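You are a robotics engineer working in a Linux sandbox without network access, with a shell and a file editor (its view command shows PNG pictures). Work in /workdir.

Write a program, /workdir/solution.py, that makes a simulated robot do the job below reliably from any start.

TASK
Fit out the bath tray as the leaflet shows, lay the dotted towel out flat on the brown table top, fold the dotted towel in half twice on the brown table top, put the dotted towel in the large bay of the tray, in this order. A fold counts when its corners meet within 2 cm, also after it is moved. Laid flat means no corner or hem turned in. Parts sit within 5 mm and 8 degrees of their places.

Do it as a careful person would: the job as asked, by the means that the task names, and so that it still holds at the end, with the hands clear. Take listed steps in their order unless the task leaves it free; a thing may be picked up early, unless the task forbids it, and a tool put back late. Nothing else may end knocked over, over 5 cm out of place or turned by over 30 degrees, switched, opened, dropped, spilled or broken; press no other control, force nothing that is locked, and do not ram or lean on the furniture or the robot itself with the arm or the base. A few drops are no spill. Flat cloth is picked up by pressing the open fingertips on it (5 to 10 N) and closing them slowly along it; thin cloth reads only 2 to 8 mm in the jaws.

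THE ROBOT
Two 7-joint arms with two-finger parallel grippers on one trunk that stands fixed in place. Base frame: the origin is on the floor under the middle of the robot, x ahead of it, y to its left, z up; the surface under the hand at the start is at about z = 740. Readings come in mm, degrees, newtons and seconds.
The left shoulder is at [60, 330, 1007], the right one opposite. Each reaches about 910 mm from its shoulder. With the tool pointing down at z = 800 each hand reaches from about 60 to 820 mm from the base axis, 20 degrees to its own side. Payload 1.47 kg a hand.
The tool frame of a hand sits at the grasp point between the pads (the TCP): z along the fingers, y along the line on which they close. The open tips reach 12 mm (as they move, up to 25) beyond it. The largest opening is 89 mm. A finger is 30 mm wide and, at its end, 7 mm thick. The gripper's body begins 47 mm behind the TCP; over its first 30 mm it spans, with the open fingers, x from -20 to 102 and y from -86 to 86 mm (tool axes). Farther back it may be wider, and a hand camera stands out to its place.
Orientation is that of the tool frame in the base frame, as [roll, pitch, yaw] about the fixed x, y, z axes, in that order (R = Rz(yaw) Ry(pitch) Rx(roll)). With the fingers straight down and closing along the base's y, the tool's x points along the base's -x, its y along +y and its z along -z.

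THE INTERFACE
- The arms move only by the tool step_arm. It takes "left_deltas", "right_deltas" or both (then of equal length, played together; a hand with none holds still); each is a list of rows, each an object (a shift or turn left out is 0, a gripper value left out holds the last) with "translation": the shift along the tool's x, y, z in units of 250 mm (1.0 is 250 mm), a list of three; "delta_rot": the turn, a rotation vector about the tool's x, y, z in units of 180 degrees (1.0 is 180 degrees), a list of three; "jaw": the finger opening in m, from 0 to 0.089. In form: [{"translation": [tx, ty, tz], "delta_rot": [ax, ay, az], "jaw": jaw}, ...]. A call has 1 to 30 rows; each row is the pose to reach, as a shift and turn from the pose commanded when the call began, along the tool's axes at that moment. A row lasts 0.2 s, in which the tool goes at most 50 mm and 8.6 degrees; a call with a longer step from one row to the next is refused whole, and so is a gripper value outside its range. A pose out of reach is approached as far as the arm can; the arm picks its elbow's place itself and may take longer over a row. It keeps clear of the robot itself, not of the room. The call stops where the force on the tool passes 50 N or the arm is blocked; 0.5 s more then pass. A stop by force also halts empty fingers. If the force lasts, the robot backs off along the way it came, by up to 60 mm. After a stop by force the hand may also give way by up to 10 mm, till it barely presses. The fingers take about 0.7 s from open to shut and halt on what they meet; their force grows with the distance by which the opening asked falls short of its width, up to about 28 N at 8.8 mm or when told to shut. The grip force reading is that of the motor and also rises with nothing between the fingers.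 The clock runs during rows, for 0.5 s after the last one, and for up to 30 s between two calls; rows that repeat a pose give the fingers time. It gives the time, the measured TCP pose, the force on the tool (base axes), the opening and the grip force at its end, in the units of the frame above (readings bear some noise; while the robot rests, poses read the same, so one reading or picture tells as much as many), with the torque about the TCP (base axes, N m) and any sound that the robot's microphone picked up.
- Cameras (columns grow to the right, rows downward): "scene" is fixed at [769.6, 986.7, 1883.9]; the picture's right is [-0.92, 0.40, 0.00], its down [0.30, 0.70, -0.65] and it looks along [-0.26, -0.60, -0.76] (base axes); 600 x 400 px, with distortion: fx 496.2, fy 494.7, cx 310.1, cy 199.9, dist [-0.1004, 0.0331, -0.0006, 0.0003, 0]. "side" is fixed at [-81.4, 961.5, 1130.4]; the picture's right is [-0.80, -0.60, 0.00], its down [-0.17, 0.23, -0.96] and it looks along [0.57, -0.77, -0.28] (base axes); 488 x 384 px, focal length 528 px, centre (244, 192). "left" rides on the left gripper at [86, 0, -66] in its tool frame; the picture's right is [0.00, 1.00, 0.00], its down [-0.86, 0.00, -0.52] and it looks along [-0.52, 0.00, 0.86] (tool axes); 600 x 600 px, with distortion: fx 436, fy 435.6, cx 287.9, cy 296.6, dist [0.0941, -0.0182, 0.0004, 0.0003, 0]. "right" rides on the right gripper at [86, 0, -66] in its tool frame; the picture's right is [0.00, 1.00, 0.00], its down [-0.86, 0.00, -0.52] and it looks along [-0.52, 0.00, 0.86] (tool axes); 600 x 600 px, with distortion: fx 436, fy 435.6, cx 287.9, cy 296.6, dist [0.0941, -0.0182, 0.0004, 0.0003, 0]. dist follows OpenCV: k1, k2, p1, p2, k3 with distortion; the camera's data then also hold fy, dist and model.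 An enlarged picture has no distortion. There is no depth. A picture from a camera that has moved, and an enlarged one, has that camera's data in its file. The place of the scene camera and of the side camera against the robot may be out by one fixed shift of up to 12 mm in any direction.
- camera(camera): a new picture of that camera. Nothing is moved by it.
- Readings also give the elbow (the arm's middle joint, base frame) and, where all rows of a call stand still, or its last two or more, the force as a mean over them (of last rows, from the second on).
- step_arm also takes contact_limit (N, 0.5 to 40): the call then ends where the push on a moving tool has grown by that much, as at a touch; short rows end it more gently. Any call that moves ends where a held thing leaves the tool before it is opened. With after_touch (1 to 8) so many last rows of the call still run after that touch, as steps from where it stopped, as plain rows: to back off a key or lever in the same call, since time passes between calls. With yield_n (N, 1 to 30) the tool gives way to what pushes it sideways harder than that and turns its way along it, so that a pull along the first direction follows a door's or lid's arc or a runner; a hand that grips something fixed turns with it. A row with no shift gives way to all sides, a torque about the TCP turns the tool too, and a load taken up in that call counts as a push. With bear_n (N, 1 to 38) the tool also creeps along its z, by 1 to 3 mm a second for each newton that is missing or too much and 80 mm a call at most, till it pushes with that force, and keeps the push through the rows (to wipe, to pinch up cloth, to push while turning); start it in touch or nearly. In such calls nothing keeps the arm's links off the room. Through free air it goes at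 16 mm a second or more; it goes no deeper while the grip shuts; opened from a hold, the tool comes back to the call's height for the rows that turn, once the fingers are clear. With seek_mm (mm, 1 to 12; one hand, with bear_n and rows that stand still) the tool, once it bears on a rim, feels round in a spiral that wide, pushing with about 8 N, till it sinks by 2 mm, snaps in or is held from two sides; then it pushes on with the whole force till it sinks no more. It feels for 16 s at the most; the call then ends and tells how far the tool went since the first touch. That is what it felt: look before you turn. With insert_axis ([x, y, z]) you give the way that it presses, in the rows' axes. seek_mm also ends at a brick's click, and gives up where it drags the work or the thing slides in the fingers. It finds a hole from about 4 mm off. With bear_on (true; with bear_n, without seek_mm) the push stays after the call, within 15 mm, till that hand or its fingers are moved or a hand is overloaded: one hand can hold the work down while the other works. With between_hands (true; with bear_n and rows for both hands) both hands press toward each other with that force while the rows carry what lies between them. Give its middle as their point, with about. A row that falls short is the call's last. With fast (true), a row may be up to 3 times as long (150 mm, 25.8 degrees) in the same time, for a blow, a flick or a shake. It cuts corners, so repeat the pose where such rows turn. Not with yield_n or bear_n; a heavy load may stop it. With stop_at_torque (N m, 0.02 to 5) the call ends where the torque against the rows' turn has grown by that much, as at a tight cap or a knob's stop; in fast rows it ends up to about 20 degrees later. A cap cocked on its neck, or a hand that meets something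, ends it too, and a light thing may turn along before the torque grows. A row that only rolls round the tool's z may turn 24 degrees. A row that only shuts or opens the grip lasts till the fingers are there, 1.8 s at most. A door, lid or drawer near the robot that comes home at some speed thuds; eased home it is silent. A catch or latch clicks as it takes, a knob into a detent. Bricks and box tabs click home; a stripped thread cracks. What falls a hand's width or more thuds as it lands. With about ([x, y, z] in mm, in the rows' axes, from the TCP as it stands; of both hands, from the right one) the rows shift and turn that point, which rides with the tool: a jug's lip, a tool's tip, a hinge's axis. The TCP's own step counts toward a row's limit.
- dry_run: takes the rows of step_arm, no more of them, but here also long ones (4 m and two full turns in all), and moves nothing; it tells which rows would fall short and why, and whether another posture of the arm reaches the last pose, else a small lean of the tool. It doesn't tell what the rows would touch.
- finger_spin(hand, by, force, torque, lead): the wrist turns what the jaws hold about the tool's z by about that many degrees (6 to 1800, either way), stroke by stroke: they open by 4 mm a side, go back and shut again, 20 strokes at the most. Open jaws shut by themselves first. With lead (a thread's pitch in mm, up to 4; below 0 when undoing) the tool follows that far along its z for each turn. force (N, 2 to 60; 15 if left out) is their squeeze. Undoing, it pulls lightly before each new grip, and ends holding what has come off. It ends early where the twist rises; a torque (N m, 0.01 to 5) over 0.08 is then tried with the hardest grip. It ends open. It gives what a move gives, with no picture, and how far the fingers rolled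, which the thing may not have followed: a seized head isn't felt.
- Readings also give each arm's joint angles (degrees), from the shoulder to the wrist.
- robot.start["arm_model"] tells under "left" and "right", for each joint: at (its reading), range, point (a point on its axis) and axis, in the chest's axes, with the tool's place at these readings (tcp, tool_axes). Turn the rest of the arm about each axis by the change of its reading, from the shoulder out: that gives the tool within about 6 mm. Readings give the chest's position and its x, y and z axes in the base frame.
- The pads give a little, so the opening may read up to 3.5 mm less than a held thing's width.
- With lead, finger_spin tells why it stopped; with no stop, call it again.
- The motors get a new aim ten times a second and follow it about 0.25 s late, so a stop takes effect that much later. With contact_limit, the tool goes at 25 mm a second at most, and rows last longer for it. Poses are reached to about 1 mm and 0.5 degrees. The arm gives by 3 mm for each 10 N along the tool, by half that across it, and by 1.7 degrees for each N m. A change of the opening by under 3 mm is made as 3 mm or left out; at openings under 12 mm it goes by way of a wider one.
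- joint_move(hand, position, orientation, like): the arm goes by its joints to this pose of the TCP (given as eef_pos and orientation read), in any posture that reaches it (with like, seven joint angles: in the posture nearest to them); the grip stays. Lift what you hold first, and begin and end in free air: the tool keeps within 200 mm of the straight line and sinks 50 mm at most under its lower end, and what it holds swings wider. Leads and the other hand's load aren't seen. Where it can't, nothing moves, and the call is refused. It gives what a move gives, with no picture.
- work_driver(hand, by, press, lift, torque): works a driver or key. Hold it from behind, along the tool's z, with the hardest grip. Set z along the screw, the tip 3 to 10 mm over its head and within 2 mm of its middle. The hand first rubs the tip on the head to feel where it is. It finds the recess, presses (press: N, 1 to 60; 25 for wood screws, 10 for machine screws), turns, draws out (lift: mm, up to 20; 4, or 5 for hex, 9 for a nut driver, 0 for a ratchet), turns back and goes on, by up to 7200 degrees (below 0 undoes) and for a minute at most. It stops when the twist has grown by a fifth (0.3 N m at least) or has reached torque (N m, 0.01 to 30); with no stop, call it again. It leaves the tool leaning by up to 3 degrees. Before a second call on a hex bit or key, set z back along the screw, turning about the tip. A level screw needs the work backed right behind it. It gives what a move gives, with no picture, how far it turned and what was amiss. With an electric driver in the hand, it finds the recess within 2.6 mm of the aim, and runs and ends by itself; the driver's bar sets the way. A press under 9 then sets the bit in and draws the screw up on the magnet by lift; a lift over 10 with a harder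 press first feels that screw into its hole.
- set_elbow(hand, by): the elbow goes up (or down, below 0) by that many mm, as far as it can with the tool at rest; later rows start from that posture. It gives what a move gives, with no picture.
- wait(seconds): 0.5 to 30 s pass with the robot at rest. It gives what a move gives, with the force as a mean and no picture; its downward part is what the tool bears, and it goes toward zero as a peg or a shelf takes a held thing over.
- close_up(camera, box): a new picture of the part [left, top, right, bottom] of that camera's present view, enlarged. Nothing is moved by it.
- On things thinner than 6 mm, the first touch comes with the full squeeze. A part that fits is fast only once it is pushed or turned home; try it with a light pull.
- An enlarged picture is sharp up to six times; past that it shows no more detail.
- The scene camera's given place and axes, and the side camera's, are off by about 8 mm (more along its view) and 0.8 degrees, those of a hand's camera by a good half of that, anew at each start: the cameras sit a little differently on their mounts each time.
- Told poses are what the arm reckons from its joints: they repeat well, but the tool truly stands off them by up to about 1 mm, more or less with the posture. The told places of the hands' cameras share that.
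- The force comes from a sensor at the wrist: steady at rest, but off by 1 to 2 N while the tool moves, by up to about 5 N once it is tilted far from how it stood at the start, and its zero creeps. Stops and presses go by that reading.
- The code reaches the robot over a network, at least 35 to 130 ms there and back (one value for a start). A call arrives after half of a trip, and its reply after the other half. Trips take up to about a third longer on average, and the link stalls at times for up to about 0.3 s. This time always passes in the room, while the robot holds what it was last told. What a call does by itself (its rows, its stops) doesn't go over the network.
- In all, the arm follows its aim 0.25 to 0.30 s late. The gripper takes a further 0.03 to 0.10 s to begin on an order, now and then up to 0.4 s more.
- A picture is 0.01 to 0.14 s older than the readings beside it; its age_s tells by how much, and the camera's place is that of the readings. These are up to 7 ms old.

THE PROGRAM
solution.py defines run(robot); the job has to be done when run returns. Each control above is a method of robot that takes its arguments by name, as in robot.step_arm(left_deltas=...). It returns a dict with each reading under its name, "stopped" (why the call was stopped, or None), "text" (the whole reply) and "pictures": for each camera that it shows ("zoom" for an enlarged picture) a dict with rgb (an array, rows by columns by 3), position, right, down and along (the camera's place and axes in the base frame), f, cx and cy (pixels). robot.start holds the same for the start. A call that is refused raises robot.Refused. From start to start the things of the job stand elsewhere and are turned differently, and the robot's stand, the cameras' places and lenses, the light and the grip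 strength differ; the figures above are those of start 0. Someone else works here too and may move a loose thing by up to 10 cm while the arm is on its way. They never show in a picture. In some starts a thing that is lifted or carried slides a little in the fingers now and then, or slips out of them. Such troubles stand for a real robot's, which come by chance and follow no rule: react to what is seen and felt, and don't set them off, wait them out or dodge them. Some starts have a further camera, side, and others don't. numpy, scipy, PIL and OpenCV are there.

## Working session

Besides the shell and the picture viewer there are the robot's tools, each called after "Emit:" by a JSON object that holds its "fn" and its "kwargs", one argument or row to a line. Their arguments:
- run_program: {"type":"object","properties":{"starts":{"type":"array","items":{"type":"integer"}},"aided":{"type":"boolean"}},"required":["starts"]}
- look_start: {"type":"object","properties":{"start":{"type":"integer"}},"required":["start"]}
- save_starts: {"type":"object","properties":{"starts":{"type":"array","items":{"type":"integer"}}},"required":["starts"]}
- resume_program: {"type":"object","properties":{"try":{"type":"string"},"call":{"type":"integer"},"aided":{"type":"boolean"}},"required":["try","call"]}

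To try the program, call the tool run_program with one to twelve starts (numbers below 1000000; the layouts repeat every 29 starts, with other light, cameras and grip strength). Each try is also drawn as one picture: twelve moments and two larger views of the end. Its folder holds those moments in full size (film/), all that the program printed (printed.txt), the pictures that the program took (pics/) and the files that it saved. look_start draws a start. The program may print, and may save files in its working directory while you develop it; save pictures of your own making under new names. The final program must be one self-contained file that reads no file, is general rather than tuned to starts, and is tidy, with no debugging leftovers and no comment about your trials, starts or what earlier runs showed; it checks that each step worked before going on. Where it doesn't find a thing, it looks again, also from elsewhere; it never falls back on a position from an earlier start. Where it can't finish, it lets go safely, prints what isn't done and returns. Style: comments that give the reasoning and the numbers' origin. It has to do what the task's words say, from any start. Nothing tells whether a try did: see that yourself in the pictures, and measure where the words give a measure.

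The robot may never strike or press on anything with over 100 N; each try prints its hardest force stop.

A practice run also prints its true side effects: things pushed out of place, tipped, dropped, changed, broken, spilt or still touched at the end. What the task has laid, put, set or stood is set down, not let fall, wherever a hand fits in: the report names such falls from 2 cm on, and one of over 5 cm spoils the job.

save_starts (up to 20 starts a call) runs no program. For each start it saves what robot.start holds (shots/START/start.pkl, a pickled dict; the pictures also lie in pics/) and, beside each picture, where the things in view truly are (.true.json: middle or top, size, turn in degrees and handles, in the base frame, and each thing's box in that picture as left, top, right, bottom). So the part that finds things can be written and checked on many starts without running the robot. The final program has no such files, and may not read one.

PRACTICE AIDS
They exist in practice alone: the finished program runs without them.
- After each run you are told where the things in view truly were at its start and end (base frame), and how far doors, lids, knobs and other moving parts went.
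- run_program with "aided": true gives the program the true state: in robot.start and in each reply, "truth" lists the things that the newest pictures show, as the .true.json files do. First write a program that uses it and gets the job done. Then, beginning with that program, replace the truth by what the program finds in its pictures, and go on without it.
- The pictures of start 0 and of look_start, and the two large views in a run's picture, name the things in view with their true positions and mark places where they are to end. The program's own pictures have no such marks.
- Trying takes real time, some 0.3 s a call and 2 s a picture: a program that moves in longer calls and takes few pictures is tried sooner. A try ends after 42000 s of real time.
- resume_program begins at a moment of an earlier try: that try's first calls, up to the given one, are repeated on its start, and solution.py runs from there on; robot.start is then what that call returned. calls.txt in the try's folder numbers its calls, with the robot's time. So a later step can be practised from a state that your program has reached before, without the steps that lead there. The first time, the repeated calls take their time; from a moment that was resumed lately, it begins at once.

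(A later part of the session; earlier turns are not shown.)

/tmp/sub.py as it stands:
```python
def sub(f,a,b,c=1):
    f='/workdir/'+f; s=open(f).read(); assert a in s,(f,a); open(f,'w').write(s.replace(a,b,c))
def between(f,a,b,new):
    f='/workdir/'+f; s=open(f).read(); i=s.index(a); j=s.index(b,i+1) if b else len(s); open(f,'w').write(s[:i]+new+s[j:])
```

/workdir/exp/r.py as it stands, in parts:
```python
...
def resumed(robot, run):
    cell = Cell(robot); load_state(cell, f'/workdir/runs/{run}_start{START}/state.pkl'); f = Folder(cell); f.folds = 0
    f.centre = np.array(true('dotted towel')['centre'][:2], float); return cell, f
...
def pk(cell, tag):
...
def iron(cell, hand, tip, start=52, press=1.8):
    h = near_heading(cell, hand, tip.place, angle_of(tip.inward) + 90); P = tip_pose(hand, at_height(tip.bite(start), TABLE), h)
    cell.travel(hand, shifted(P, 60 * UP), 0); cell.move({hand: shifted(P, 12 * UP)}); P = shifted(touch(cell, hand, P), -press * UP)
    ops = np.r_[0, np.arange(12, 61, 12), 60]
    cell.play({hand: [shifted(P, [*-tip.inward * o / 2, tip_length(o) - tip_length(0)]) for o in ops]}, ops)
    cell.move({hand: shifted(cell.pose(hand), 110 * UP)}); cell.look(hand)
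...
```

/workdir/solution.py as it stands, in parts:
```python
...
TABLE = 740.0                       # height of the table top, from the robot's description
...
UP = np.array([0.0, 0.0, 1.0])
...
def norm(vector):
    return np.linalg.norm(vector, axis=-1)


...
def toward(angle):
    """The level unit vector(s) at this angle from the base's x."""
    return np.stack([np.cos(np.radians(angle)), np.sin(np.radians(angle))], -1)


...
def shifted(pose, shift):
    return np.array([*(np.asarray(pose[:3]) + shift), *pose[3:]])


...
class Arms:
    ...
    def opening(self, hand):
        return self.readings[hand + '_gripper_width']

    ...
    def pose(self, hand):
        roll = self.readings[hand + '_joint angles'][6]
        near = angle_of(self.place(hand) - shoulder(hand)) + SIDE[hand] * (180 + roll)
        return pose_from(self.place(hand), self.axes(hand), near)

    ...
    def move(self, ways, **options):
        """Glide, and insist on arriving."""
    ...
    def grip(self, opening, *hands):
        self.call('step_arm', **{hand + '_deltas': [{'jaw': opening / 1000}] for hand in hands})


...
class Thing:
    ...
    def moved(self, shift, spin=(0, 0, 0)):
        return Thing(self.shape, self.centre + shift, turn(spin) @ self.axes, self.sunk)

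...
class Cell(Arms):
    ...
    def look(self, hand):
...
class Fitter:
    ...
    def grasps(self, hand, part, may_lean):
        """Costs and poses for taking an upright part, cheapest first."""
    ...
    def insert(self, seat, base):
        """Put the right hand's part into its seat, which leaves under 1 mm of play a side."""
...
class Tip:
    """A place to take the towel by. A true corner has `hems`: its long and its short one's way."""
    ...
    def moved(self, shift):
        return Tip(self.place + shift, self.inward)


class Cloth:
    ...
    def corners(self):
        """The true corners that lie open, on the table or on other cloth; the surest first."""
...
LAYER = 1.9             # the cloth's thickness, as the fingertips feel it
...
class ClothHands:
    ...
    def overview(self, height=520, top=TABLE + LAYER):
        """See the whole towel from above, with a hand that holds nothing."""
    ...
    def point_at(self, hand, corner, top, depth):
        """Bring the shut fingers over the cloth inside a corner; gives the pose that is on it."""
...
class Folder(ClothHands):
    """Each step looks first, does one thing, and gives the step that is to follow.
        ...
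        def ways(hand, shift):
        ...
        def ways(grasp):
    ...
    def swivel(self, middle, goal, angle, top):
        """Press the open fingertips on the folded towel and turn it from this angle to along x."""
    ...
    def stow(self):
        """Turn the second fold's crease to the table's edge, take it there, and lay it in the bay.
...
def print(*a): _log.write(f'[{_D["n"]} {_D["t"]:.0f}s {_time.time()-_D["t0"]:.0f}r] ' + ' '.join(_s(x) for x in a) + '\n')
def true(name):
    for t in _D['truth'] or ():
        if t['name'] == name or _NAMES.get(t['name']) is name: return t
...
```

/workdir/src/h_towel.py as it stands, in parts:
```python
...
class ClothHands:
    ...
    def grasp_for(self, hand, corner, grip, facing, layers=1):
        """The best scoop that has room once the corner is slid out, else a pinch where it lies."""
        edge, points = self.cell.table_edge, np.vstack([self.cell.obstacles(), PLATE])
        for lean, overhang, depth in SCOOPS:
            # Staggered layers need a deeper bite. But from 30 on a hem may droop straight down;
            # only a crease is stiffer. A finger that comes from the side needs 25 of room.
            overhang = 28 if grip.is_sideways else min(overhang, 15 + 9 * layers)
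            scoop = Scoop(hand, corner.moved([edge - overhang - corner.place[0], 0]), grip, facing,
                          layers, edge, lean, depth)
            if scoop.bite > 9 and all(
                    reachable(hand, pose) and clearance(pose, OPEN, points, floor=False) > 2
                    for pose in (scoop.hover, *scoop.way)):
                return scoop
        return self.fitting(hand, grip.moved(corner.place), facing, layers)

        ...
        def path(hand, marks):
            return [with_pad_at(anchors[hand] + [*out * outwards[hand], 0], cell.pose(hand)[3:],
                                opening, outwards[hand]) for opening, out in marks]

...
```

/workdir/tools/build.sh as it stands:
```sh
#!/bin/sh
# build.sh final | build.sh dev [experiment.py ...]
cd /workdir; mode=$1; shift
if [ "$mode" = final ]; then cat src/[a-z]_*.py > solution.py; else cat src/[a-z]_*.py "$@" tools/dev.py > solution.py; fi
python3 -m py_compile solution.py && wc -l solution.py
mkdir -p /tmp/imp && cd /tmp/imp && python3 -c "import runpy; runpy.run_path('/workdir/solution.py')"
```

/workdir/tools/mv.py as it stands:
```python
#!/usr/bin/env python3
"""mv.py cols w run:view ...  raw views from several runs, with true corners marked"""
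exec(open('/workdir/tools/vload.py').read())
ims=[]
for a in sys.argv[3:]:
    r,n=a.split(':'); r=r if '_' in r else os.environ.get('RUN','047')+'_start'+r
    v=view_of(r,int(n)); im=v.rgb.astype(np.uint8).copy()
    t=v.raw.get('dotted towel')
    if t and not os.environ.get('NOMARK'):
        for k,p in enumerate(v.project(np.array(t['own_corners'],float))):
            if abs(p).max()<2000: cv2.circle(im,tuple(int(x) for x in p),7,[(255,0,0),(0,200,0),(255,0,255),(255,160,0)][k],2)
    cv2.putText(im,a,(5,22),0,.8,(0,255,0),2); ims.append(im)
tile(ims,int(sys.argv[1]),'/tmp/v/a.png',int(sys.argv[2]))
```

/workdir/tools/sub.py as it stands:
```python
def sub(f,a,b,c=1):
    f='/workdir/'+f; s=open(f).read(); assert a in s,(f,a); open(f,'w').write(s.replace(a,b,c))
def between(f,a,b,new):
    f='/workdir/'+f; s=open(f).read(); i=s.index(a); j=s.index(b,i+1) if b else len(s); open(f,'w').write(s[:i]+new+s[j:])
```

```bash
cd /workdir && for s in 296 297 298 302 304 316 320; do echo $s $(awk '/> stow/{f=1} f&&/look right/{v=$NF} f&&/> take$/{print v; f=0}' runs/048_start$s/log.txt); done; awk '/> stow/{f=1} f' runs/048_start304/log.txt | sed -n '18,45p' | cut -c1-170
```

```text
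296 view87
297 view89
298 view82
302 view72
304 view78
316 view78 view137
320 view74
[378 839s 1847r]   . step_ l14 [348.3,-27.7,982.5,180.0,21.0,-0.4] F[-0.3,0.2,-0.2] w88.3 g0 q[3,-18,52,131,-4,48,57]
[379 839s 1848r]   look left view76
[379 839s 1849r]   tops [<C+ 516,60 a-134 s1.00 f0.1>,<C- 321,54 a-44 s1.00 f0.1>,<C+ 361,57 a-68 s0.71 f0.3>]
[379 839s 1849r] TOP view76 area 0.261 [[524,55,748],[512,58,754],[516,52,741],[519,51,742]] open 0.26 top 761.0  frame [[320,-110],[316,49],[520,-107],[524,59]] sides [2
[380 844s 1851r]   . step_ l14 [354.7,538.2,1023.8,266.5,-0.2,0.3] F[-0.1,0.0,-0.6] w88.3 g0 q[-27,-23,-7,130,-3,73,54]
[381 846s 1852r]   . step_ r6 [546.1,-290.3,978.9,-194.9,0.0,-0.2] F[-0.7,-0.4,0.4] w89.0 g0 q[7,3,-3,111,0,66,20]
[382 846s 1853r]   look right view77
[382 846s 1854r]   confirm view77 <tray [475.0,-349.0,761.0] y-0.0 t0.0 s1.48> shift [-0.0,1.2,-0.0] true[475.0,-350.0,761.0] y0.0 t0
[382 846s 1854r]   recheck True <tray [475.1,-350.2,761.0] y0.1 t0.0 s-1.00> true[475.0,-350.0,761.0] y0.0 t0
[382 846s 1854r] > take_by_faces [<pt 316,49 a-45 s1.00 f1.0>] [right:S[<pt 265,-31 a2 s1.00 f1.0>,-1] l45 b26] 747.6
[382 846s 1854r] > slide {right:<pt 366,-29 a2 s1.00 f1.0>} {right:[[-56.1,0.0]]} 747.6 0
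[383 849s 1856r]   . step_ r10 [364.5,-29.6,831.3,-268.1,-0.3,0.3] F[-0.3,0.1,0.5] w0.0 g17 q[26,5,18,136,-2,39,134]
[384 850s 1856r]   . step_ r1 [365.1,-29.0,787.5,-268.0,0.2,0.2] F[-0.5,0.1,0.3] w0.0 g16 q[27,11,17,138,-6,32,137]
[385 852s 1860r]   . step_ r6 [366.7,-28.8,767.8,-268.3,0.0,-0.1] F[-1.2,-0.2,1.7] w0.0 g16 q[28,15,16,137,-9,29,139]
[385 852s 1860r]   . stopped: stopped in row 6 (right hand): the force on the tool changed by as much as was asked; the 
[386 855s 1870r]   . step_ r12 [308.2,-29.6,782.0,-268.3,0.1,-0.1] F[-0.7,0.2,0.2] w0.0 g17 q[31,6,19,146,-5,29,142]
[387 856s 1871r]   . step_ r2 [310.3,-29.7,857.8,-267.9,-0.0,0.1] F[-0.7,0.4,0.2] w0.0 g17 q[30,-6,20,142,3,43,136]
[388 862s 1874r]   . step_ r30 [279.6,-29.8,849.5,-87.8,44.8,1.5] F[-1.6,0.5,0.2] w89.0 g0 q[36,-12,34,158,-70,36,39]
[389 862s 1875r]   look right view78
[389 862s 1875r]   side [262.4,47.4] [0.0,-1.8] [[468,54,748],[455,57,754],[461,51,741],[464,50,742]]
[390 866s 1879r]   . step_ r15 [313.2,-30.4,785.0,-88.5,45.1,1.4] F[-1.4,0.9,0.1] w89.0 g0 q[31,7,33,152,-95,43,58]
[391 870s 1892r]   . step_ r16 [273.2,-32.7,762.3,-87.9,45.0,1.4] F[-1.3,0.6,0.4] w10.2 g21 q[35,11,36,153,-94,48,64]
[391 870s 1892r] > take
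[392 870s 1893r]   look right view79
[392 870s 1893r] PEEK held [[468,54,748],[451,59,752],[461,51,741],[464,50,742]] {right:[290,-32,740]}
[393 877s 1915r]   . step_ r30 [335.9,-277.3,1069.3,-217.0,0.1,-0.1] F[-0.8,0.0,0.0] w2.9 g4 q[1,-39,6,134,4,85,43]
[394 883s 1943r]   . step_ r29 [552.3,-378.8,794.0,-270.1,-35.2,0.3] F[-0.2,0.1,0.0] w2.9 g4 q[-11,47,10,78,-8,91,90]
[395 884s 1947r]   . step_ r1 [552.3,-378.8,794.2,-270.2,-35.2,0.2] F[-0.3,-0.2,-0.3] w25.6 g0 q[-11,47,10,78,-8,91,90]
```

```bash
cd /workdir && RUN=048 python3 tools/mv.py 4 400 296:88 297:90 298:83 302:73 304:79 316:79 316:138 320:75
```

```text
(no output)
```

View /tmp/v/a.png

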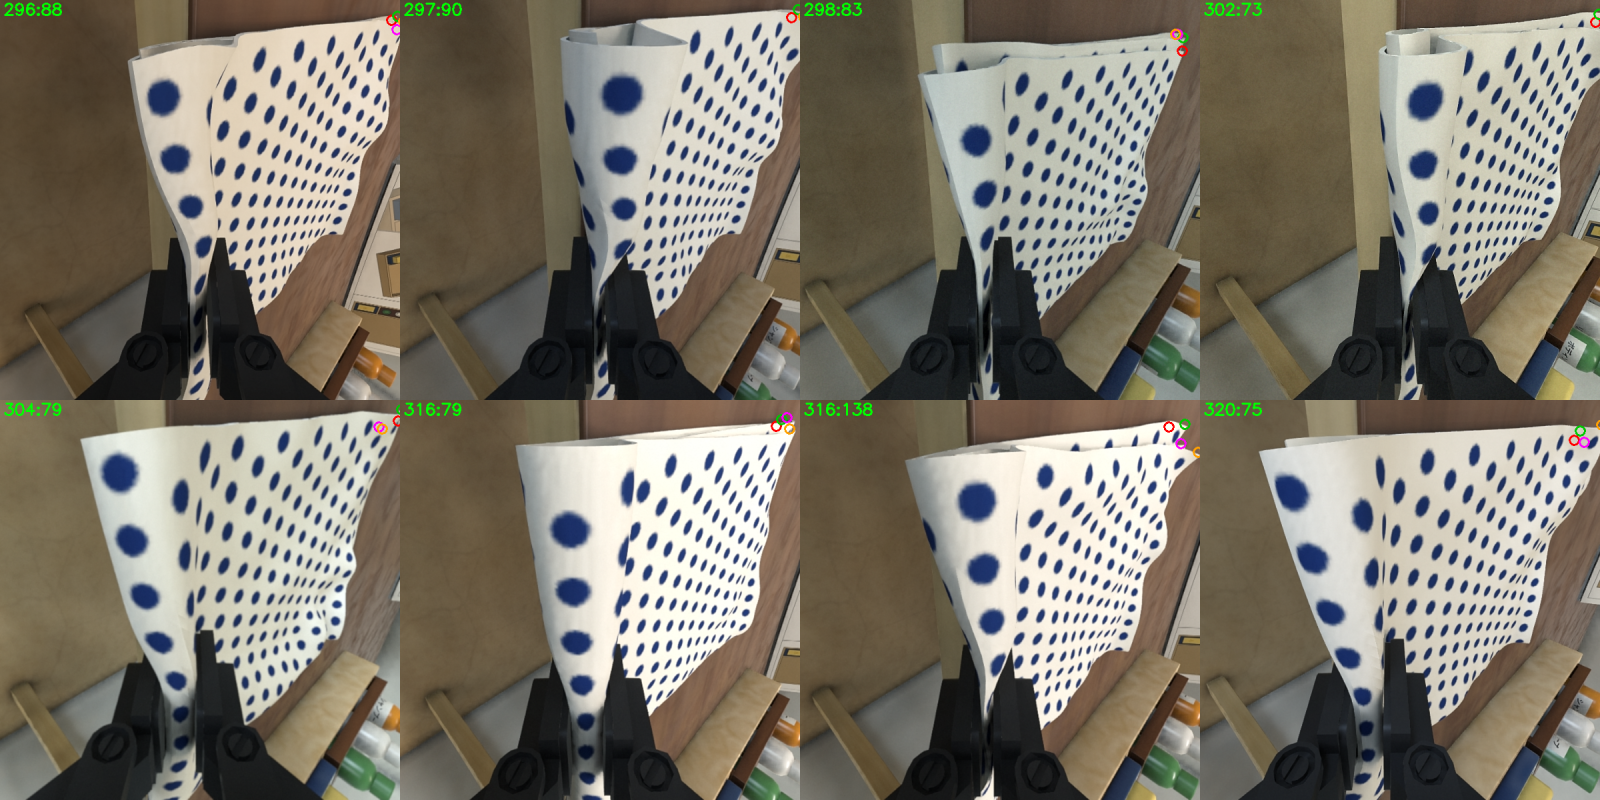

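```bash
cd /workdir && cat tools/cz.py | head -20; for s in 296 302 304 320; do echo $s; awk '/> fold /{f=1} f&&/look|\] > /{print}' runs/048_start$s/log.txt | cut -c1-60 | sed 's/\[[0-9]* [0-9]*s [0-9]*r\]//' | tr -s ' ' | cut -d' ' -f2-4| tr '\n' ';' | cut -c1-900; echo; done
```

```text
#!/usr/bin/env python3
"""cz.py cols w R run n n .. : raw-view crops round the mean of the true corners nearest to near-right (K=l: near-left)"""
exec(open('/workdir/tools/vload.py').read())
cols,W,R=map(int,sys.argv[1:4]); ims=[]; K=os.environ.get('K','r')
for t in sys.argv[4:]:
    if 'start' in t: d=t; continue
    if t in 'lr': K=t; continue
    v=view_of(d,int(t)); c=np.array(v.raw['dotted towel']['own_corners'],float)
    k=c[np.argmin(c[:,0]+c[:,1]*(1 if K=='r' else -1))]; m=c[np.linalg.norm(c-k,axis=1)<70].mean(0)+[15,15*(1 if K=='r' else -1),0]
    p=v.project(m[None])[0]; s=R*436/np.linalg.norm(v.eye-m); z=W/(2*s)
    im=cv2.warpAffine(v.rgb.astype(np.uint8),np.array([[z,0,W/2-z*p[0]],[0,z,W/2-z*p[1]]]),(W,W),flags=cv2.INTER_CUBIC)
    for j,(q,cc) in enumerate(zip((v.project(c)-p)*z+W/2,c)):
        if abs(q).max()<2000: q=tuple(int(x) for x in q); cv2.circle(im,q,3,(255,0,0),-1); cv2.putText(im,f'{j}:{cc[2]-740:.0f}',(q[0]+4,q[1]-4),0,.45,(255,0,0),1)
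    cv2.putText(im,f'{d[9:]} v{t}',(3,16),0,.55,(0,255,0),2); ims.append(im)
tile(ims,cols,'/tmp/v/a.png')
296
> fold [<pt;> take_by_faces [<pt;> slide {right:<pt;look right view68;look left view69;> take;look right view70;look right view71;look left view72;look right view73;> withdraw {right:[-1.0,-0.0],left:[-0.7,0.;look right view74;> fold_again;look left view75;> take_by_faces [<pt;> slide {right:<pt;look right view76;> take;> take left:[<pt;look left view77;> close_on left:[<pt;look right view78;look right view79;look right view80;> withdraw {left:[0.0,1.0]};look right view81;look right view82;> withdraw {right:[0.0,1.0]};look right view83;> iron {left:<pt;> stow;look left view84;> swivel [463.6,-32.7];> stow;look left view85;look right view86;> take_by_faces [<pt;> slide {right:<pt;look right view87;> take;look right view88;> inspect;look right view89;

302
> fold [<pt;> take_by_faces [<pt;> slide {right:<pt;look right view53;look left view54;> take;look right view55;look right view56;look left view57;look right view58;> withdraw {right:[-1.0,-0.0],left:[-0.7,0.;look right view59;> fold_again;look left view60;> take_by_faces [<pt;> slide {right:<pt;look right view61;> take;> take left:[<pt;look left view62;> close_on left:[<pt;look right view63;look right view64;look right view65;> withdraw {left:[0.0,1.0]};look right view66;look right view67;> withdraw {right:[0.0,1.0]};look right view68;> iron {left:<pt;> stow;look left view69;> swivel [516.7,-28.1];> stow;look left view70;look right view71;> take_by_faces [<pt;> slide {right:<pt;look right view72;> take;look right view73;> inspect;look right view74;

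304
> fold [<pt;> take_by_faces [<pt;> slide {right:<pt;look right view59;look left view60;> take;look right view61;look right view62;look left view63;look right view64;> withdraw {right:[-1.0,-0.0],left:[-0.7,0.;look right view65;> fold_again;look left view66;> take_by_faces [<pt;> slide {right:<pt;look right view67;> take;> take left:[<pt;look left view68;> close_on left:[<pt;look right view69;look right view70;look right view71;> withdraw {left:[0.0,1.0]};look right view72;look right view73;> withdraw {right:[0.0,1.0]};look right view74;> iron {left:<pt;> stow;look left view75;> swivel [414.7,-29.4];> stow;look left view76;look right view77;> take_by_faces [<pt;> slide {right:<pt;look right view78;> take;look right view79;> inspect;look right view80;> unfold;look right view81;> take right:[<pt;look right view82;> close_on right:[<pt;> shake_out;> draw_out right;> let_go right;> spread;loo

320
> fold [<pt;> take_by_faces [<pt;> slide {right:<pt;look right view55;look left view56;> take;look right view57;look right view58;look left view59;look right view60;> withdraw {right:[-1.0,-0.0],left:[-0.7,0.;look right view61;> fold_again;look left view62;> take_by_faces [<pt;> slide {right:<pt;look right view63;> take;> take left:[<pt;look left view64;> close_on left:[<pt;look right view65;look right view66;look right view67;> withdraw {left:[0.0,1.0]};look right view68;look right view69;> withdraw {right:[0.0,1.0]};look right view70;> iron {left:<pt;> stow;look left view71;> swivel [470.0,-41.5];> stow;look left view72;look right view73;> take_by_faces [<pt;> slide {right:<pt;look right view74;> take;look right view75;> inspect;look right view76;> unfold;look right view77;> take right:[<pt;look right view78;> close_on right:[<pt;> shake_out;> draw_out right;> let_go right;> spread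;loo
```

```bash
cd /workdir && python3 tools/cz.py 6 290 45 048_start302 r 53 56 59 61 l 68 69 048_start304 r 59 62 65 67 l 74 75 048_start320 r 55 58 61 63 l 70 71 048_start296 r 68 71 74 76 l 83 84
```

```text
(no output)
```

View /tmp/v/a.png

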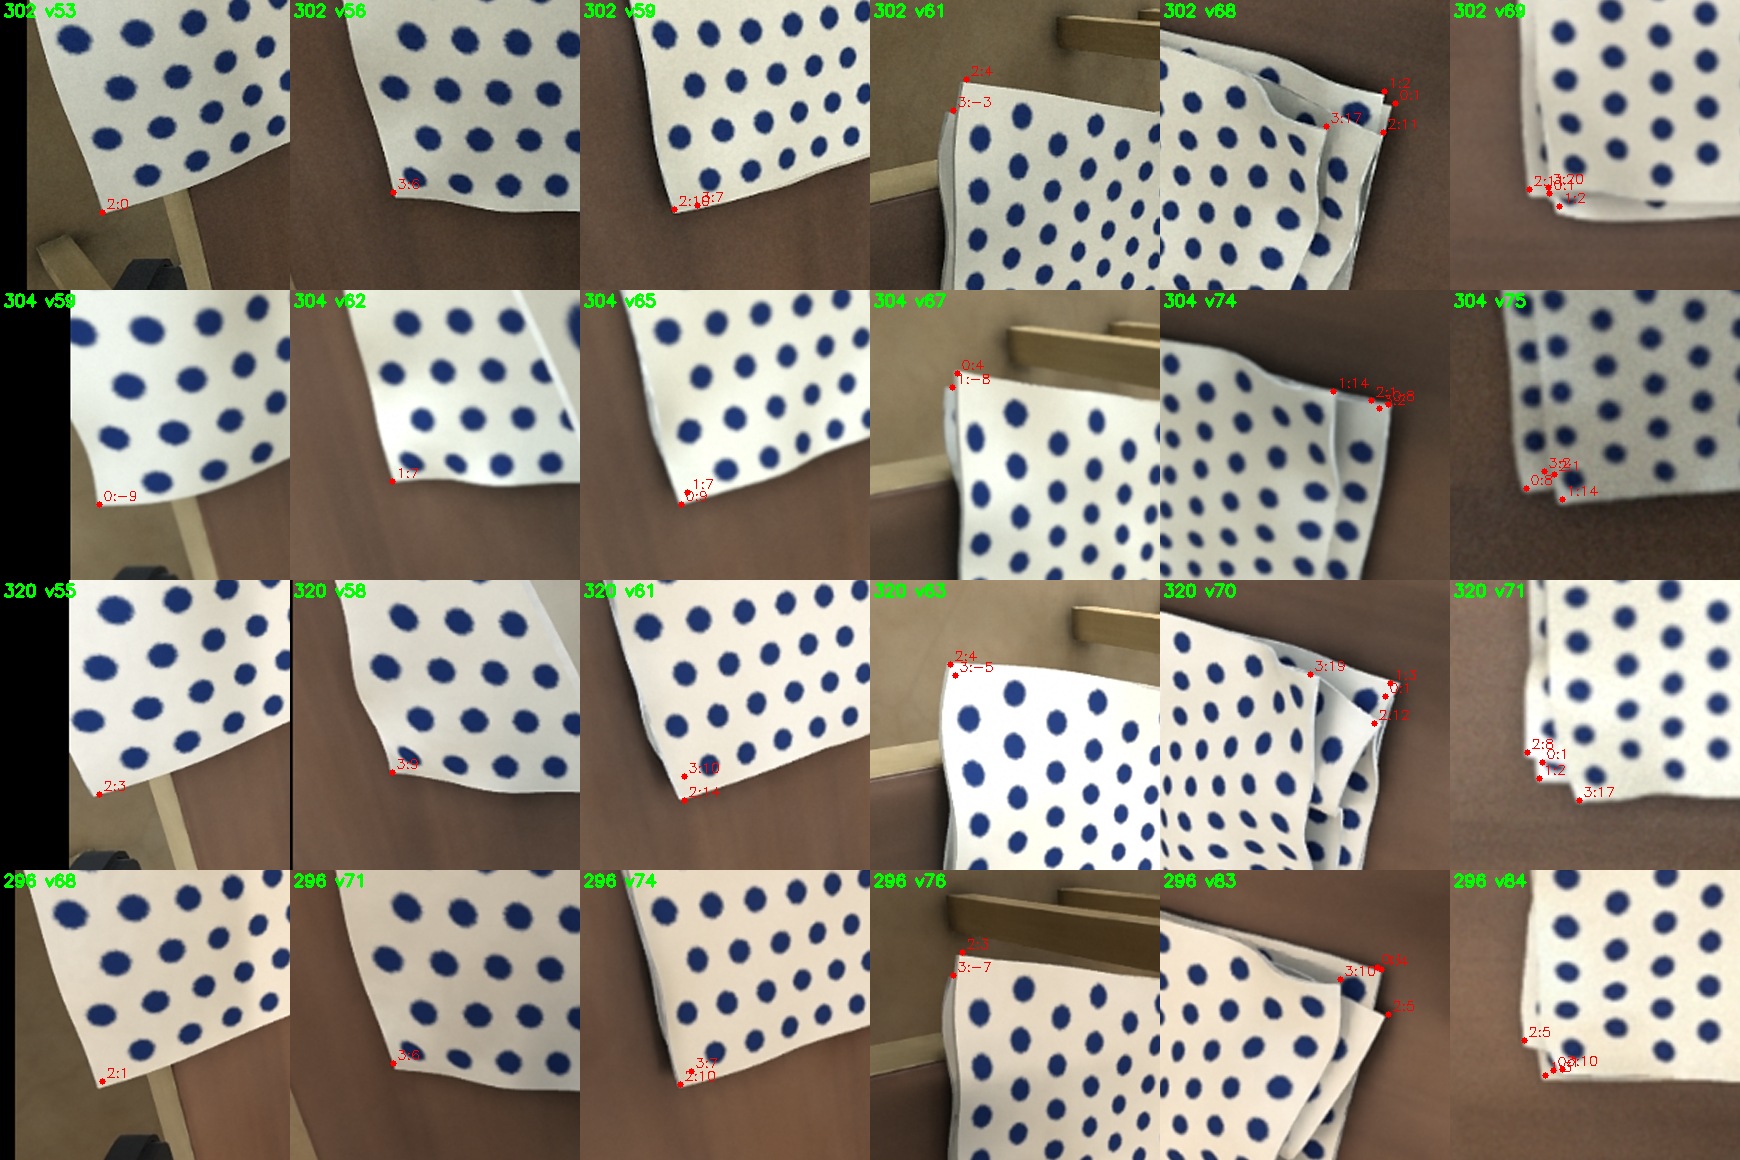

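```bash
cd /workdir && cat > exp/w2.py <<'E'
def gaps(tag, look=None):
    if look: _D['cell'].look(look)
    c = np.array(true('dotted towel')['own_corners'], float); print('PEEK', tag, c.astype(int), 'gap', norm(c[:, None] - c).max(), 'xy', norm((c[:, None] - c)[..., :2]).max())
def tip_over(f, crease, marks):
    cell = f.cell; pose = f.point_at('right', crease, TABLE, 0)
    cell.move({'right': [shifted(pose, [*along * crease.inward, rise]) for along, rise in marks]}, step=8)
    cell.move({'right': shifted(cell.pose('right'), 70 * UP)}); gaps('tipped', 'right')
_tbf = Folder.take_by_faces
def take_by_faces(self, corners, grasps, top):
    if MARKS: tip_over(self, grasps[0].rest[0].moved(corners[0].place), MARKS)
    _tbf(self, corners, grasps, top); gaps('shut w %.1f' % self.cell.opening('right'), 'right')
Folder.take_by_faces = take_by_faces
def run(robot):
    cell, f = resumed(robot, RUN); f.refolds = 0; cell.view_tray = lambda: None
    for place, angle, depth in IRONS:
        f.iron({'right': Tip(np.array(place, float), toward(angle))}, TABLE + 4 * LAYER, depth); gaps('ironed', 'right')
    f.stow(); f.overview(400, 754); gaps('end')
RUN, LIMIT, PICS = '048', 900, 0
IRONS = [((518, 57), 225, 65)]
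MARKS = [(-10, 30), (-10, 18), (0, 13), (10, 7), (16, 3), (16, 3), (16, 14)]
E
sh tools/build.sh dev exp/r.py exp/w2.py && python3 -c "import ast;ast.parse(open('solution.py').read());print('ok')"
```

```text
2976 solution.py
ok
```

Emit:
{"fn": "resume_program", "kwargs": {
  "try": "048_start304",
  "call": 382,
  "aided": true
}}

```text
start 304: the program ran to its end; ended at 919 s after 29 calls; force stops 0; side effects: none; picture: runs/051_start304/film.png
truly, at the start (base frame, mm): bottle stand middle [423.0, 249.0, 765.0], turned -146.0 degrees; small shampoo bottle middle [602.0, 292.0, 785.0], turned -131.0 degrees; small conditioner bottle middle [706.0, 352.0, 785.0], turned 52.0 degrees; small body wash bottle middle [535.0, 245.0, 785.0], turned 42.0 degrees; blue soap dish middle [464.0, 437.0, 765.0], turned -133.0 degrees; yuzu soap middle [547.0, 156.0, 753.0], turned 16.0 degrees; dotted towel middle [502.0, 14.0, 760.0], its own corners [[527.0, 22.0, 741.0], [618.0, -38.0, 748.0], [395.0, 24.0, 756.0], [334.0, 52.0, 741.0]], 24% lying open; brown table top top [640.0, -50.0, 740.0], turned -90.0 degrees; large bay of the tray top [475.0, -380.0, 746.0], turned -90.0 degrees; cypress bath tray middle [475.0, -350.0, 761.0], turned -90.0 degrees
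truly, at the end (base frame, mm): bottle stand middle [521.0, -242.0, 771.0], turned 90.0 degrees; small shampoo bottle middle [569.0, -243.0, 791.0], turned -140.0 degrees; small conditioner bottle middle [520.0, -243.0, 791.0], turned 40.0 degrees; small body wash bottle middle [474.0, -242.0, 791.0], turned 26.0 degrees; blue soap dish middle [396.0, -241.0, 771.0], turned -90.0 degrees; yuzu soap middle [397.0, -242.0, 801.0], turned -91.0 degrees; dotted towel middle [471.0, -388.0, 751.0], its own corners [[365.0, -467.0, 753.0], [397.0, -482.0, 755.0], [378.0, -465.0, 747.0], [368.0, -455.0, 747.0]], 27% lying open; brown table top top [640.0, -50.0, 740.0], turned -90.0 degrees; large bay of the tray top [475.0, -380.0, 746.0], turned -90.0 degrees; cypress bath tray middle [475.0, -350.0, 761.0], turned -90.0 degrees
```

```bash
cd /workdir && grep -v '  \. ' runs/051_start304/log.txt | cut -c1-220
```

```text
[0 0s 0r] ROOM [642.4,53.0] [27.0,260.1]
[0 0s 0r] > iron {right:<pt 518,57 a-135 s1.00 f1.0>} 747.6 65
[5 856s 17r]   look right view0
[5 856s 17r] PEEK ironed [[524,55,747],[510,57,752],[516,52,741],[519,51,742]] gap 15.0 xy 14.1
[5 856s 17r] > stow
[8 863s 23r]   look left view1
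[8 863s 23r] TOP view1 area 0.260 [[524,55,747],[510,57,752],[516,52,741],[519,51,742]] open 0.26 top 761.0  frame [[320,-111],[315,49],[520,-107],[524,57]] sides [200,209,160,164] blunt [1,2,1,2] tips [<pt 313,50 a-40 s
[8 863s 23r] > take_by_faces [<pt 315,49 a-45 s1.00 f1.0>] [right:S[<pt 265,-31 a2 s1.00 f1.0>,-1] l45 b26] 747.6
[13 877s 42r]   look right view2
[13 877s 42r] PEEK tipped [[533,57,747],[519,58,752],[525,54,741],[528,53,742]] gap 14.9 xy 14.0
[13 877s 42r] > slide {right:<pt 365,-30 a2 s1.00 f1.0>} {right:[[-55.5,0.0]]} 747.6 0
[20 891s 64r]   look right view3
[22 899s 78r] > take
[23 899s 79r]   look right view4
[23 899s 79r] PEEK shut w 9.3 [[479,55,748],[463,57,751],[472,52,741],[474,51,742]] gap 16.4 xy 16.1
[29 919s 154r]   look right view5
[29 919s 155r] TOP view5 area 0.266 [[365,-467,753],[397,-482,755],[378,-465,747],[368,-455,747]] open 0.27 top 770.0  frame [[364,-486],[370,-305],[580,-453],[572,-305]] sides [218,202,181,148] blunt [19,1,3,1] tips [<C
[29 919s 155r] PEEK end [[365,-467,753],[397,-482,755],[378,-465,747],[368,-455,747]] gap 40.4 xy 39.6
[29 919s 155r] END
```

```bash
cd /workdir && grep '  \. ' runs/051_start304/log.txt | sed -n 9,28p | cut -c1-130; RUN=051 python3 tools/mv.py 3 520 304:0 304:1 304:2 304:3 304:4 304:5
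```

```text
[11 876s 38r]   . step_ r15 [333.2,-30.8,778.7,-268.3,-0.2,0.2] F[-0.3,0.1,0.1] w0.0 g17 q[28,9,19,142,-6,29,140]
[12 877s 41r]   . step_ r2 [332.5,-29.7,847.9,-268.3,-0.1,0.3] F[-0.6,0.1,0.3] w0.0 g17 q[27,-2,21,140,1,41,135]
[14 878s 42r]   . step_ r1 [366.0,-29.9,829.8,-267.8,-0.1,-0.4] F[-1.0,0.6,0.5] w0.0 g17 q[25,5,19,136,-3,40,135]
[15 878s 43r]   . step_ r1 [363.7,-29.5,787.9,-268.3,0.1,0.0] F[-0.4,-0.3,0.2] w0.0 g17 q[26,11,18,138,-7,32,138]
[16 880s 49r]   . step_ r6 [365.4,-29.2,767.9,-268.3,0.1,0.1] F[-1.0,-0.4,2.1] w0.0 g17 q[27,14,17,138,-9,29,139]
[16 880s 49r]   . stopped: stopped in row 6 (right hand): the force on the tool changed by as much as was asked; the 
[17 884s 59r]   . step_ r12 [308.6,-30.6,782.4,-268.3,0.1,0.1] F[-0.5,-0.5,0.6] w0.0 g16 q[30,6,20,146,-4,28,142]
[18 884s 59r]   . step_ r2 [309.7,-29.5,857.4,-268.2,-0.2,-0.0] F[-0.7,-0.5,0.1] w0.0 g17 q[29,-6,21,142,3,43,136]
[19 891s 63r]   . step_ r30 [280.5,-30.9,849.7,-88.2,44.8,1.4] F[-1.2,1.0,0.6] w89.0 g0 q[35,-13,35,158,-70,36,39]
[21 895s 68r]   . step_ r15 [314.1,-35.1,785.4,-88.4,45.3,1.2] F[-0.8,0.4,0.2] w89.0 g0 q[29,7,34,152,-95,42,58]
[22 899s 78r]   . step_ r16 [272.8,-36.1,762.8,-88.5,44.7,1.4] F[-1.1,0.4,0.3] w9.3 g22 q[34,10,37,154,-94,47,64]
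[24 905s 110r]   . step_ r30 [337.1,-276.3,1070.0,-216.8,-0.0,-0.2] F[-0.5,0.2,-0.1] w3.5 g22 q[0,-39,8,133,5,85,42]
[25 912s 142r]   . step_ r29 [553.4,-380.4,795.5,-269.9,-34.9,0.2] F[0.2,-0.5,0.1] w3.2 g22 q[-12,47,11,78,-9,91,90]
[26 913s 146r]   . step_ r1 [552.8,-380.2,794.9,-269.9,-35.0,0.2] F[-0.2,-0.1,-0.5] w26.2 g0 q[-12,47,11,78,-9,91,90]
[27 914s 151r]   . step_ r6 [591.7,-380.1,853.1,-270.1,-35.0,-0.2] F[-0.6,-0.2,-0.3] w26.2 g0 q[-9,53,10,58,-9,105,90]
[28 919s 153r]   . step_ r19 [399.3,-380.7,1040.5,-179.8,21.1,-0.0] F[-0.8,0.1,0.3] w89.0 g0 q[-17,-44,5,148,9,55,-17]
```

View /tmp/v/a.png

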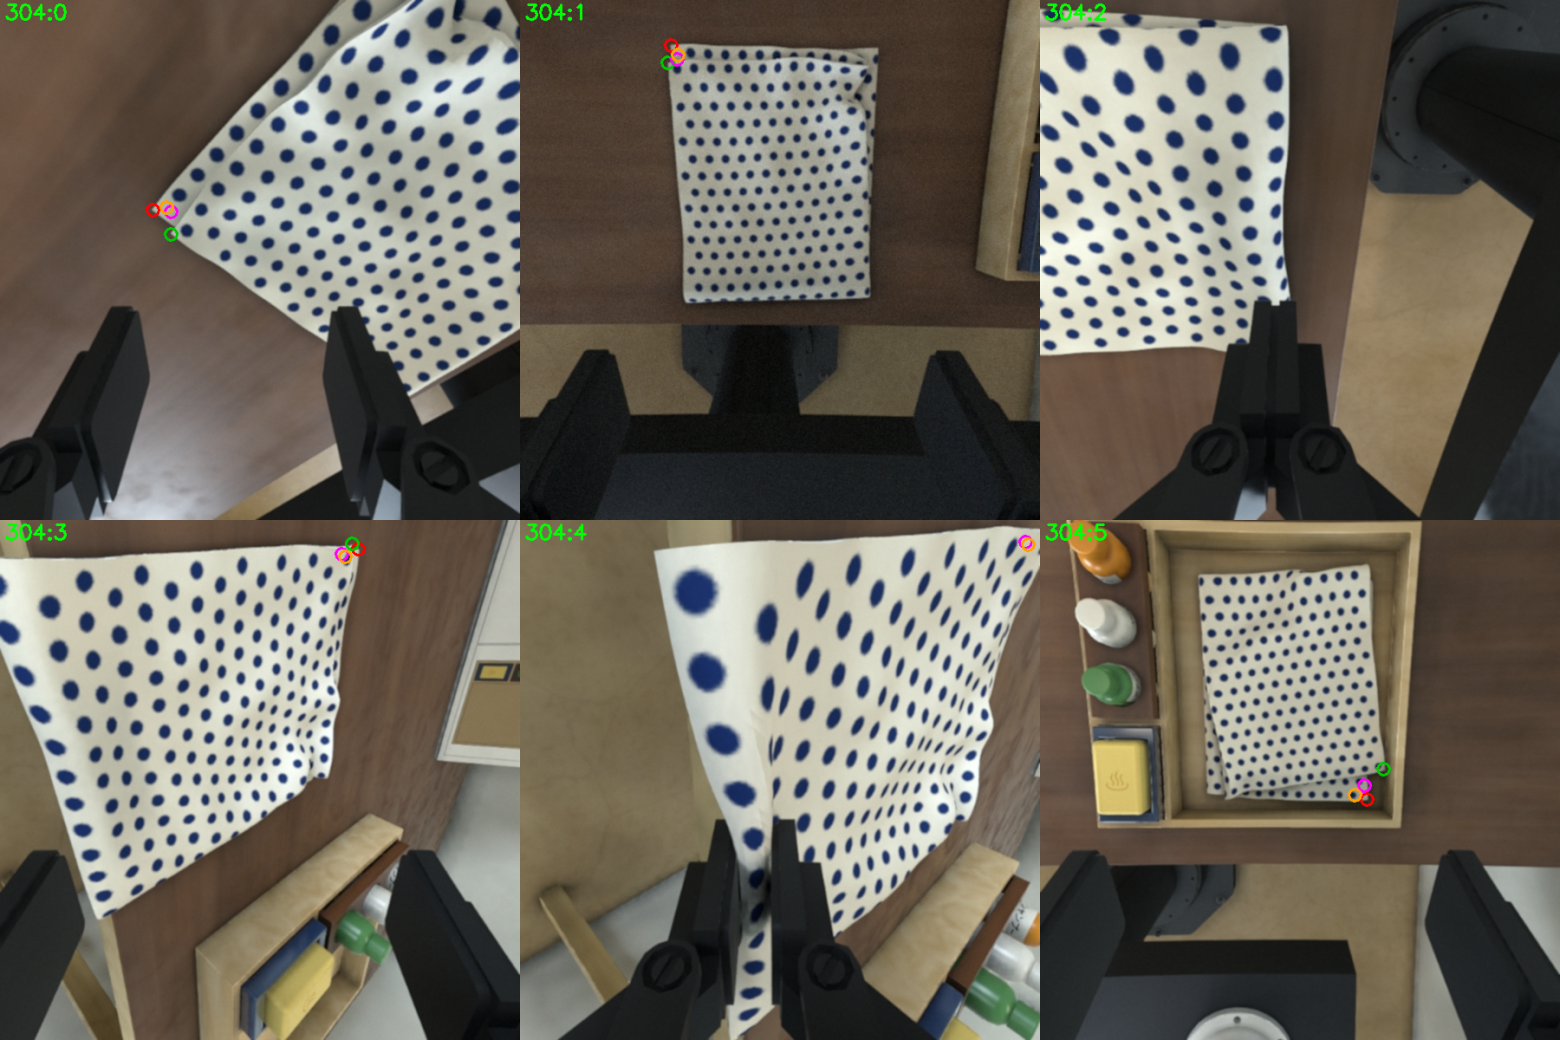

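```bash
cd /workdir && python3 - <<'E'
import sys; sys.path.insert(0,'tools')
from sub import *
sub('src/h_towel.py',"overhang = 28 if grip.is_sideways else min(overhang, 15 + 9 * layers)","overhang = 28 if grip.is_sideways else min(overhang, 20 + 4 * layers)")
E
cat > exp/w3.py <<'E'
def gaps(tag, look=None):
    if look: _D['cell'].look(look)
    c = np.array(true('dotted towel')['own_corners'], float); print('PEEK', tag, c.astype(int), 'gap', norm(c[:, None] - c).max(), 'xy', norm((c[:, None] - c)[..., :2]).max())
_tbf = Folder.take_by_faces
def take_by_faces(self, corners, grasps, top):
    _tbf(self, corners, grasps, top); gaps('shut w %.1f' % self.cell.opening('right'), 'right')
Folder.take_by_faces = take_by_faces
_carry = Folder.carry
def carry(self, ways, step=30):
    w = ways['right']; _carry(self, {'right': w[:6]}, step); pk(self.cell, 'hang'); _carry(self, {'right': w[6:]}, step); gaps('laid', 'right')
Folder.carry = carry
def run(robot):
    cell, f = resumed(robot, RUN); f.refolds = 0; cell.view_tray = lambda: None
    m = np.array([419., -28])
    for _ in range(2): f.swivel(m, m, -90, TABLE + 4 * LAYER)
    s = f.stow
    while s == f.stow: s = s()
    f.overview(400, 754); gaps('end')
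RUN, LIMIT, PICS = '048', 900, 0
E
sh tools/build.sh dev exp/r.py exp/w3.py && python3 -c "import ast;ast.parse(open('solution.py').read());print('ok')"
```

```text
2975 solution.py
ok
```

Emit:
{"fn": "resume_program", "kwargs": {
  "try": "048_start304",
  "call": 382,
  "aided": true
}}

```text
start 304: the program ran to its end; ended at 924 s after 34 calls; force stops 0; side effects: none; picture: runs/052_start304/film.png
truly, at the start (base frame, mm): bottle stand middle [423.0, 249.0, 765.0], turned -146.0 degrees; small shampoo bottle middle [602.0, 292.0, 785.0], turned -131.0 degrees; small conditioner bottle middle [706.0, 352.0, 785.0], turned 52.0 degrees; small body wash bottle middle [535.0, 245.0, 785.0], turned 42.0 degrees; blue soap dish middle [464.0, 437.0, 765.0], turned -133.0 degrees; yuzu soap middle [547.0, 156.0, 753.0], turned 16.0 degrees; dotted towel middle [502.0, 14.0, 760.0], its own corners [[527.0, 22.0, 741.0], [618.0, -38.0, 748.0], [395.0, 24.0, 756.0], [334.0, 52.0, 741.0]], 24% lying open; brown table top top [640.0, -50.0, 740.0], turned -90.0 degrees; large bay of the tray top [475.0, -380.0, 746.0], turned -90.0 degrees; cypress bath tray middle [475.0, -350.0, 761.0], turned -90.0 degrees
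truly, at the end (base frame, mm): bottle stand middle [521.0, -242.0, 771.0], turned 90.0 degrees; small shampoo bottle middle [569.0, -243.0, 791.0], turned -140.0 degrees; small conditioner bottle middle [520.0, -243.0, 791.0], turned 40.0 degrees; small body wash bottle middle [474.0, -242.0, 791.0], turned 26.0 degrees; blue soap dish middle [396.0, -241.0, 771.0], turned -90.0 degrees; yuzu soap middle [397.0, -242.0, 801.0], turned -91.0 degrees; dotted towel middle [467.0, -380.0, 755.0], its own corners [[581.0, -299.0, 747.0], [572.0, -298.0, 761.0], [370.0, -430.0, 748.0], [573.0, -309.0, 747.0]], 26% lying open; brown table top top [640.0, -50.0, 740.0], turned -90.0 degrees; large bay of the tray top [475.0, -380.0, 746.0], turned -90.0 degrees; cypress bath tray middle [475.0, -350.0, 761.0], turned -90.0 degrees
```

```bash
cd /workdir && grep -v '  \. ' runs/052_start304/log.txt | cut -c1-220; ls runs/052_start304 runs/052_start304/views
```

```text
[0 0s 0r] ROOM [642.4,53.0] [27.0,260.1]
[0 0s 0r] > swivel [419.0,-28.0] [419.0,-28.0] -90 747.6
[5 857s 22r] > swivel [419.0,-28.0] [419.0,-28.0] -90 747.6
[10 869s 45r] > stow
[13 876s 51r]   look left view0
[13 876s 51r] TOP view0 area 0.262 [[309,-103,748],[322,-107,754],[315,-100,741],[313,-99,742]] open 0.26 top 761.0  frame [[308,-107],[321,59],[515,-108],[522,51]] sides [207,201,166,159] blunt [4,2,3,1] tips [<C- 512,-
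[13 876s 51r] > take_by_faces [<pt 321,59 a-45 s1.00 f1.0>] [right:S[<pt 261,-24 a-1 s1.00 f1.0>,-1] l45 b26] 747.6
[13 876s 51r] > slide {right:<pt 366,-25 a-1 s1.00 f1.0>} {right:[[-56.6,0.0]]} 747.6 0
[21 893s 77r]   look right view1
[23 903s 100r] > take
[24 903s 101r]   look right view2
[24 903s 101r] PEEK shut w 11.5 [[254,-92,726],[258,-106,743],[279,-100,715],[264,-88,726]] gap 35.5 xy 26.2
[30 916s 166r]   look right view3
[30 916s 166r] PEEK laid [[580,-307,759],[570,-296,767],[370,-430,748],[569,-314,762]] gap 243.6 xy 243.4
[34 924s 179r]   look right view4
[34 924s 180r] TOP view4 area 0.259 [[581,-299,747],[572,-298,761],[370,-430,748],[573,-309,747]] open 0.26 top 774.0  frame [[387,-471],[354,-310],[589,-442],[576,-297]] sides [204,223,165,145] blunt [1,10,10,2] tips [<
[34 924s 180r] PEEK end [[581,-299,747],[572,-298,761],[370,-430,748],[573,-309,747]] gap 248.4 xy 248.4
[34 924s 180r] END
runs/052_start304:
calls.txt
film
film.png
log.txt
pics
printed.txt
solution.py
state.pkl
views
z_hang_side.png

runs/052_start304/views:
0.pkl
1.pkl
2.pkl
3.pkl
4.pkl
```

```bash
cd /workdir && grep '  \. ' runs/052_start304/log.txt | sed -n 14,26p | cut -c1-130; RUN=052 python3 tools/mv.py 3 520 304:0 304:1 304:2 304:3 304:4
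```

```text
[12 876s 50r]   . step_ l14 [346.4,-26.0,981.7,180.1,20.8,0.0] F[-0.2,0.5,-0.1] w88.3 g0 q[3,-18,52,131,-4,48,57]
[14 880s 53r]   . step_ l14 [356.4,540.8,1020.3,266.6,0.2,-0.3] F[0.1,0.0,-0.2] w88.3 g0 q[-27,-22,-7,130,-2,72,54]
[15 884s 56r]   . step_ r12 [366.4,-25.3,831.6,-91.4,0.0,0.3] F[-0.9,0.2,-0.2] w0.0 g18 q[-6,8,51,135,-10,40,-37]
[16 886s 57r]   . step_ r1 [366.2,-24.1,787.4,-91.4,-0.2,-0.2] F[-0.2,-0.2,0.0] w0.0 g18 q[-4,18,48,135,-23,35,-27]
[17 888s 61r]   . step_ r6 [367.0,-24.7,768.1,-91.5,0.3,0.1] F[-0.4,0.1,1.8] w0.0 g18 q[-1,20,44,136,-28,32,-23]
[17 888s 61r]   . stopped: stopped in row 6 (right hand): the force on the tool changed by as much as was asked; the 
[18 891s 71r]   . step_ r12 [308.6,-25.2,781.9,-91.1,-0.0,-0.1] F[-0.5,-0.2,0.3] w0.0 g18 q[-4,11,53,144,-18,30,-25]
[19 892s 75r]   . step_ r2 [309.6,-25.1,857.5,-91.1,-0.1,0.0] F[-0.8,-0.2,-0.3] w0.0 g18 q[-8,-9,59,142,11,44,-47]
[20 893s 76r]   . step_ r6 [276.6,-23.5,850.4,-91.7,45.2,-1.7] F[-1.1,1.0,0.0] w89.0 g0 q[-4,-48,87,160,8,18,-12]
[22 899s 83r]   . step_ r15 [308.7,-24.2,784.8,-91.0,44.9,-0.7] F[-1.6,0.6,0.0] w89.0 g0 q[24,10,43,150,-91,46,57]
[23 903s 100r]   . step_ r16 [269.1,-23.7,762.9,-91.5,45.2,-1.1] F[-1.6,0.9,3.4] w11.5 g22 q[29,15,45,151,-90,53,64]
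[25 909s 130r]   . step_ r30 [336.9,-278.1,1068.2,-217.7,-0.4,0.2] F[-0.8,0.2,0.0] w4.5 g6 q[-8,-40,13,134,8,86,39]
[26 912s 140r]   . step_ r9 [305.2,-380.4,1070.3,-269.8,0.1,0.0] F[-0.3,-0.1,-0.1] w4.5 g6 q[-28,-46,10,137,7,89,69]
```

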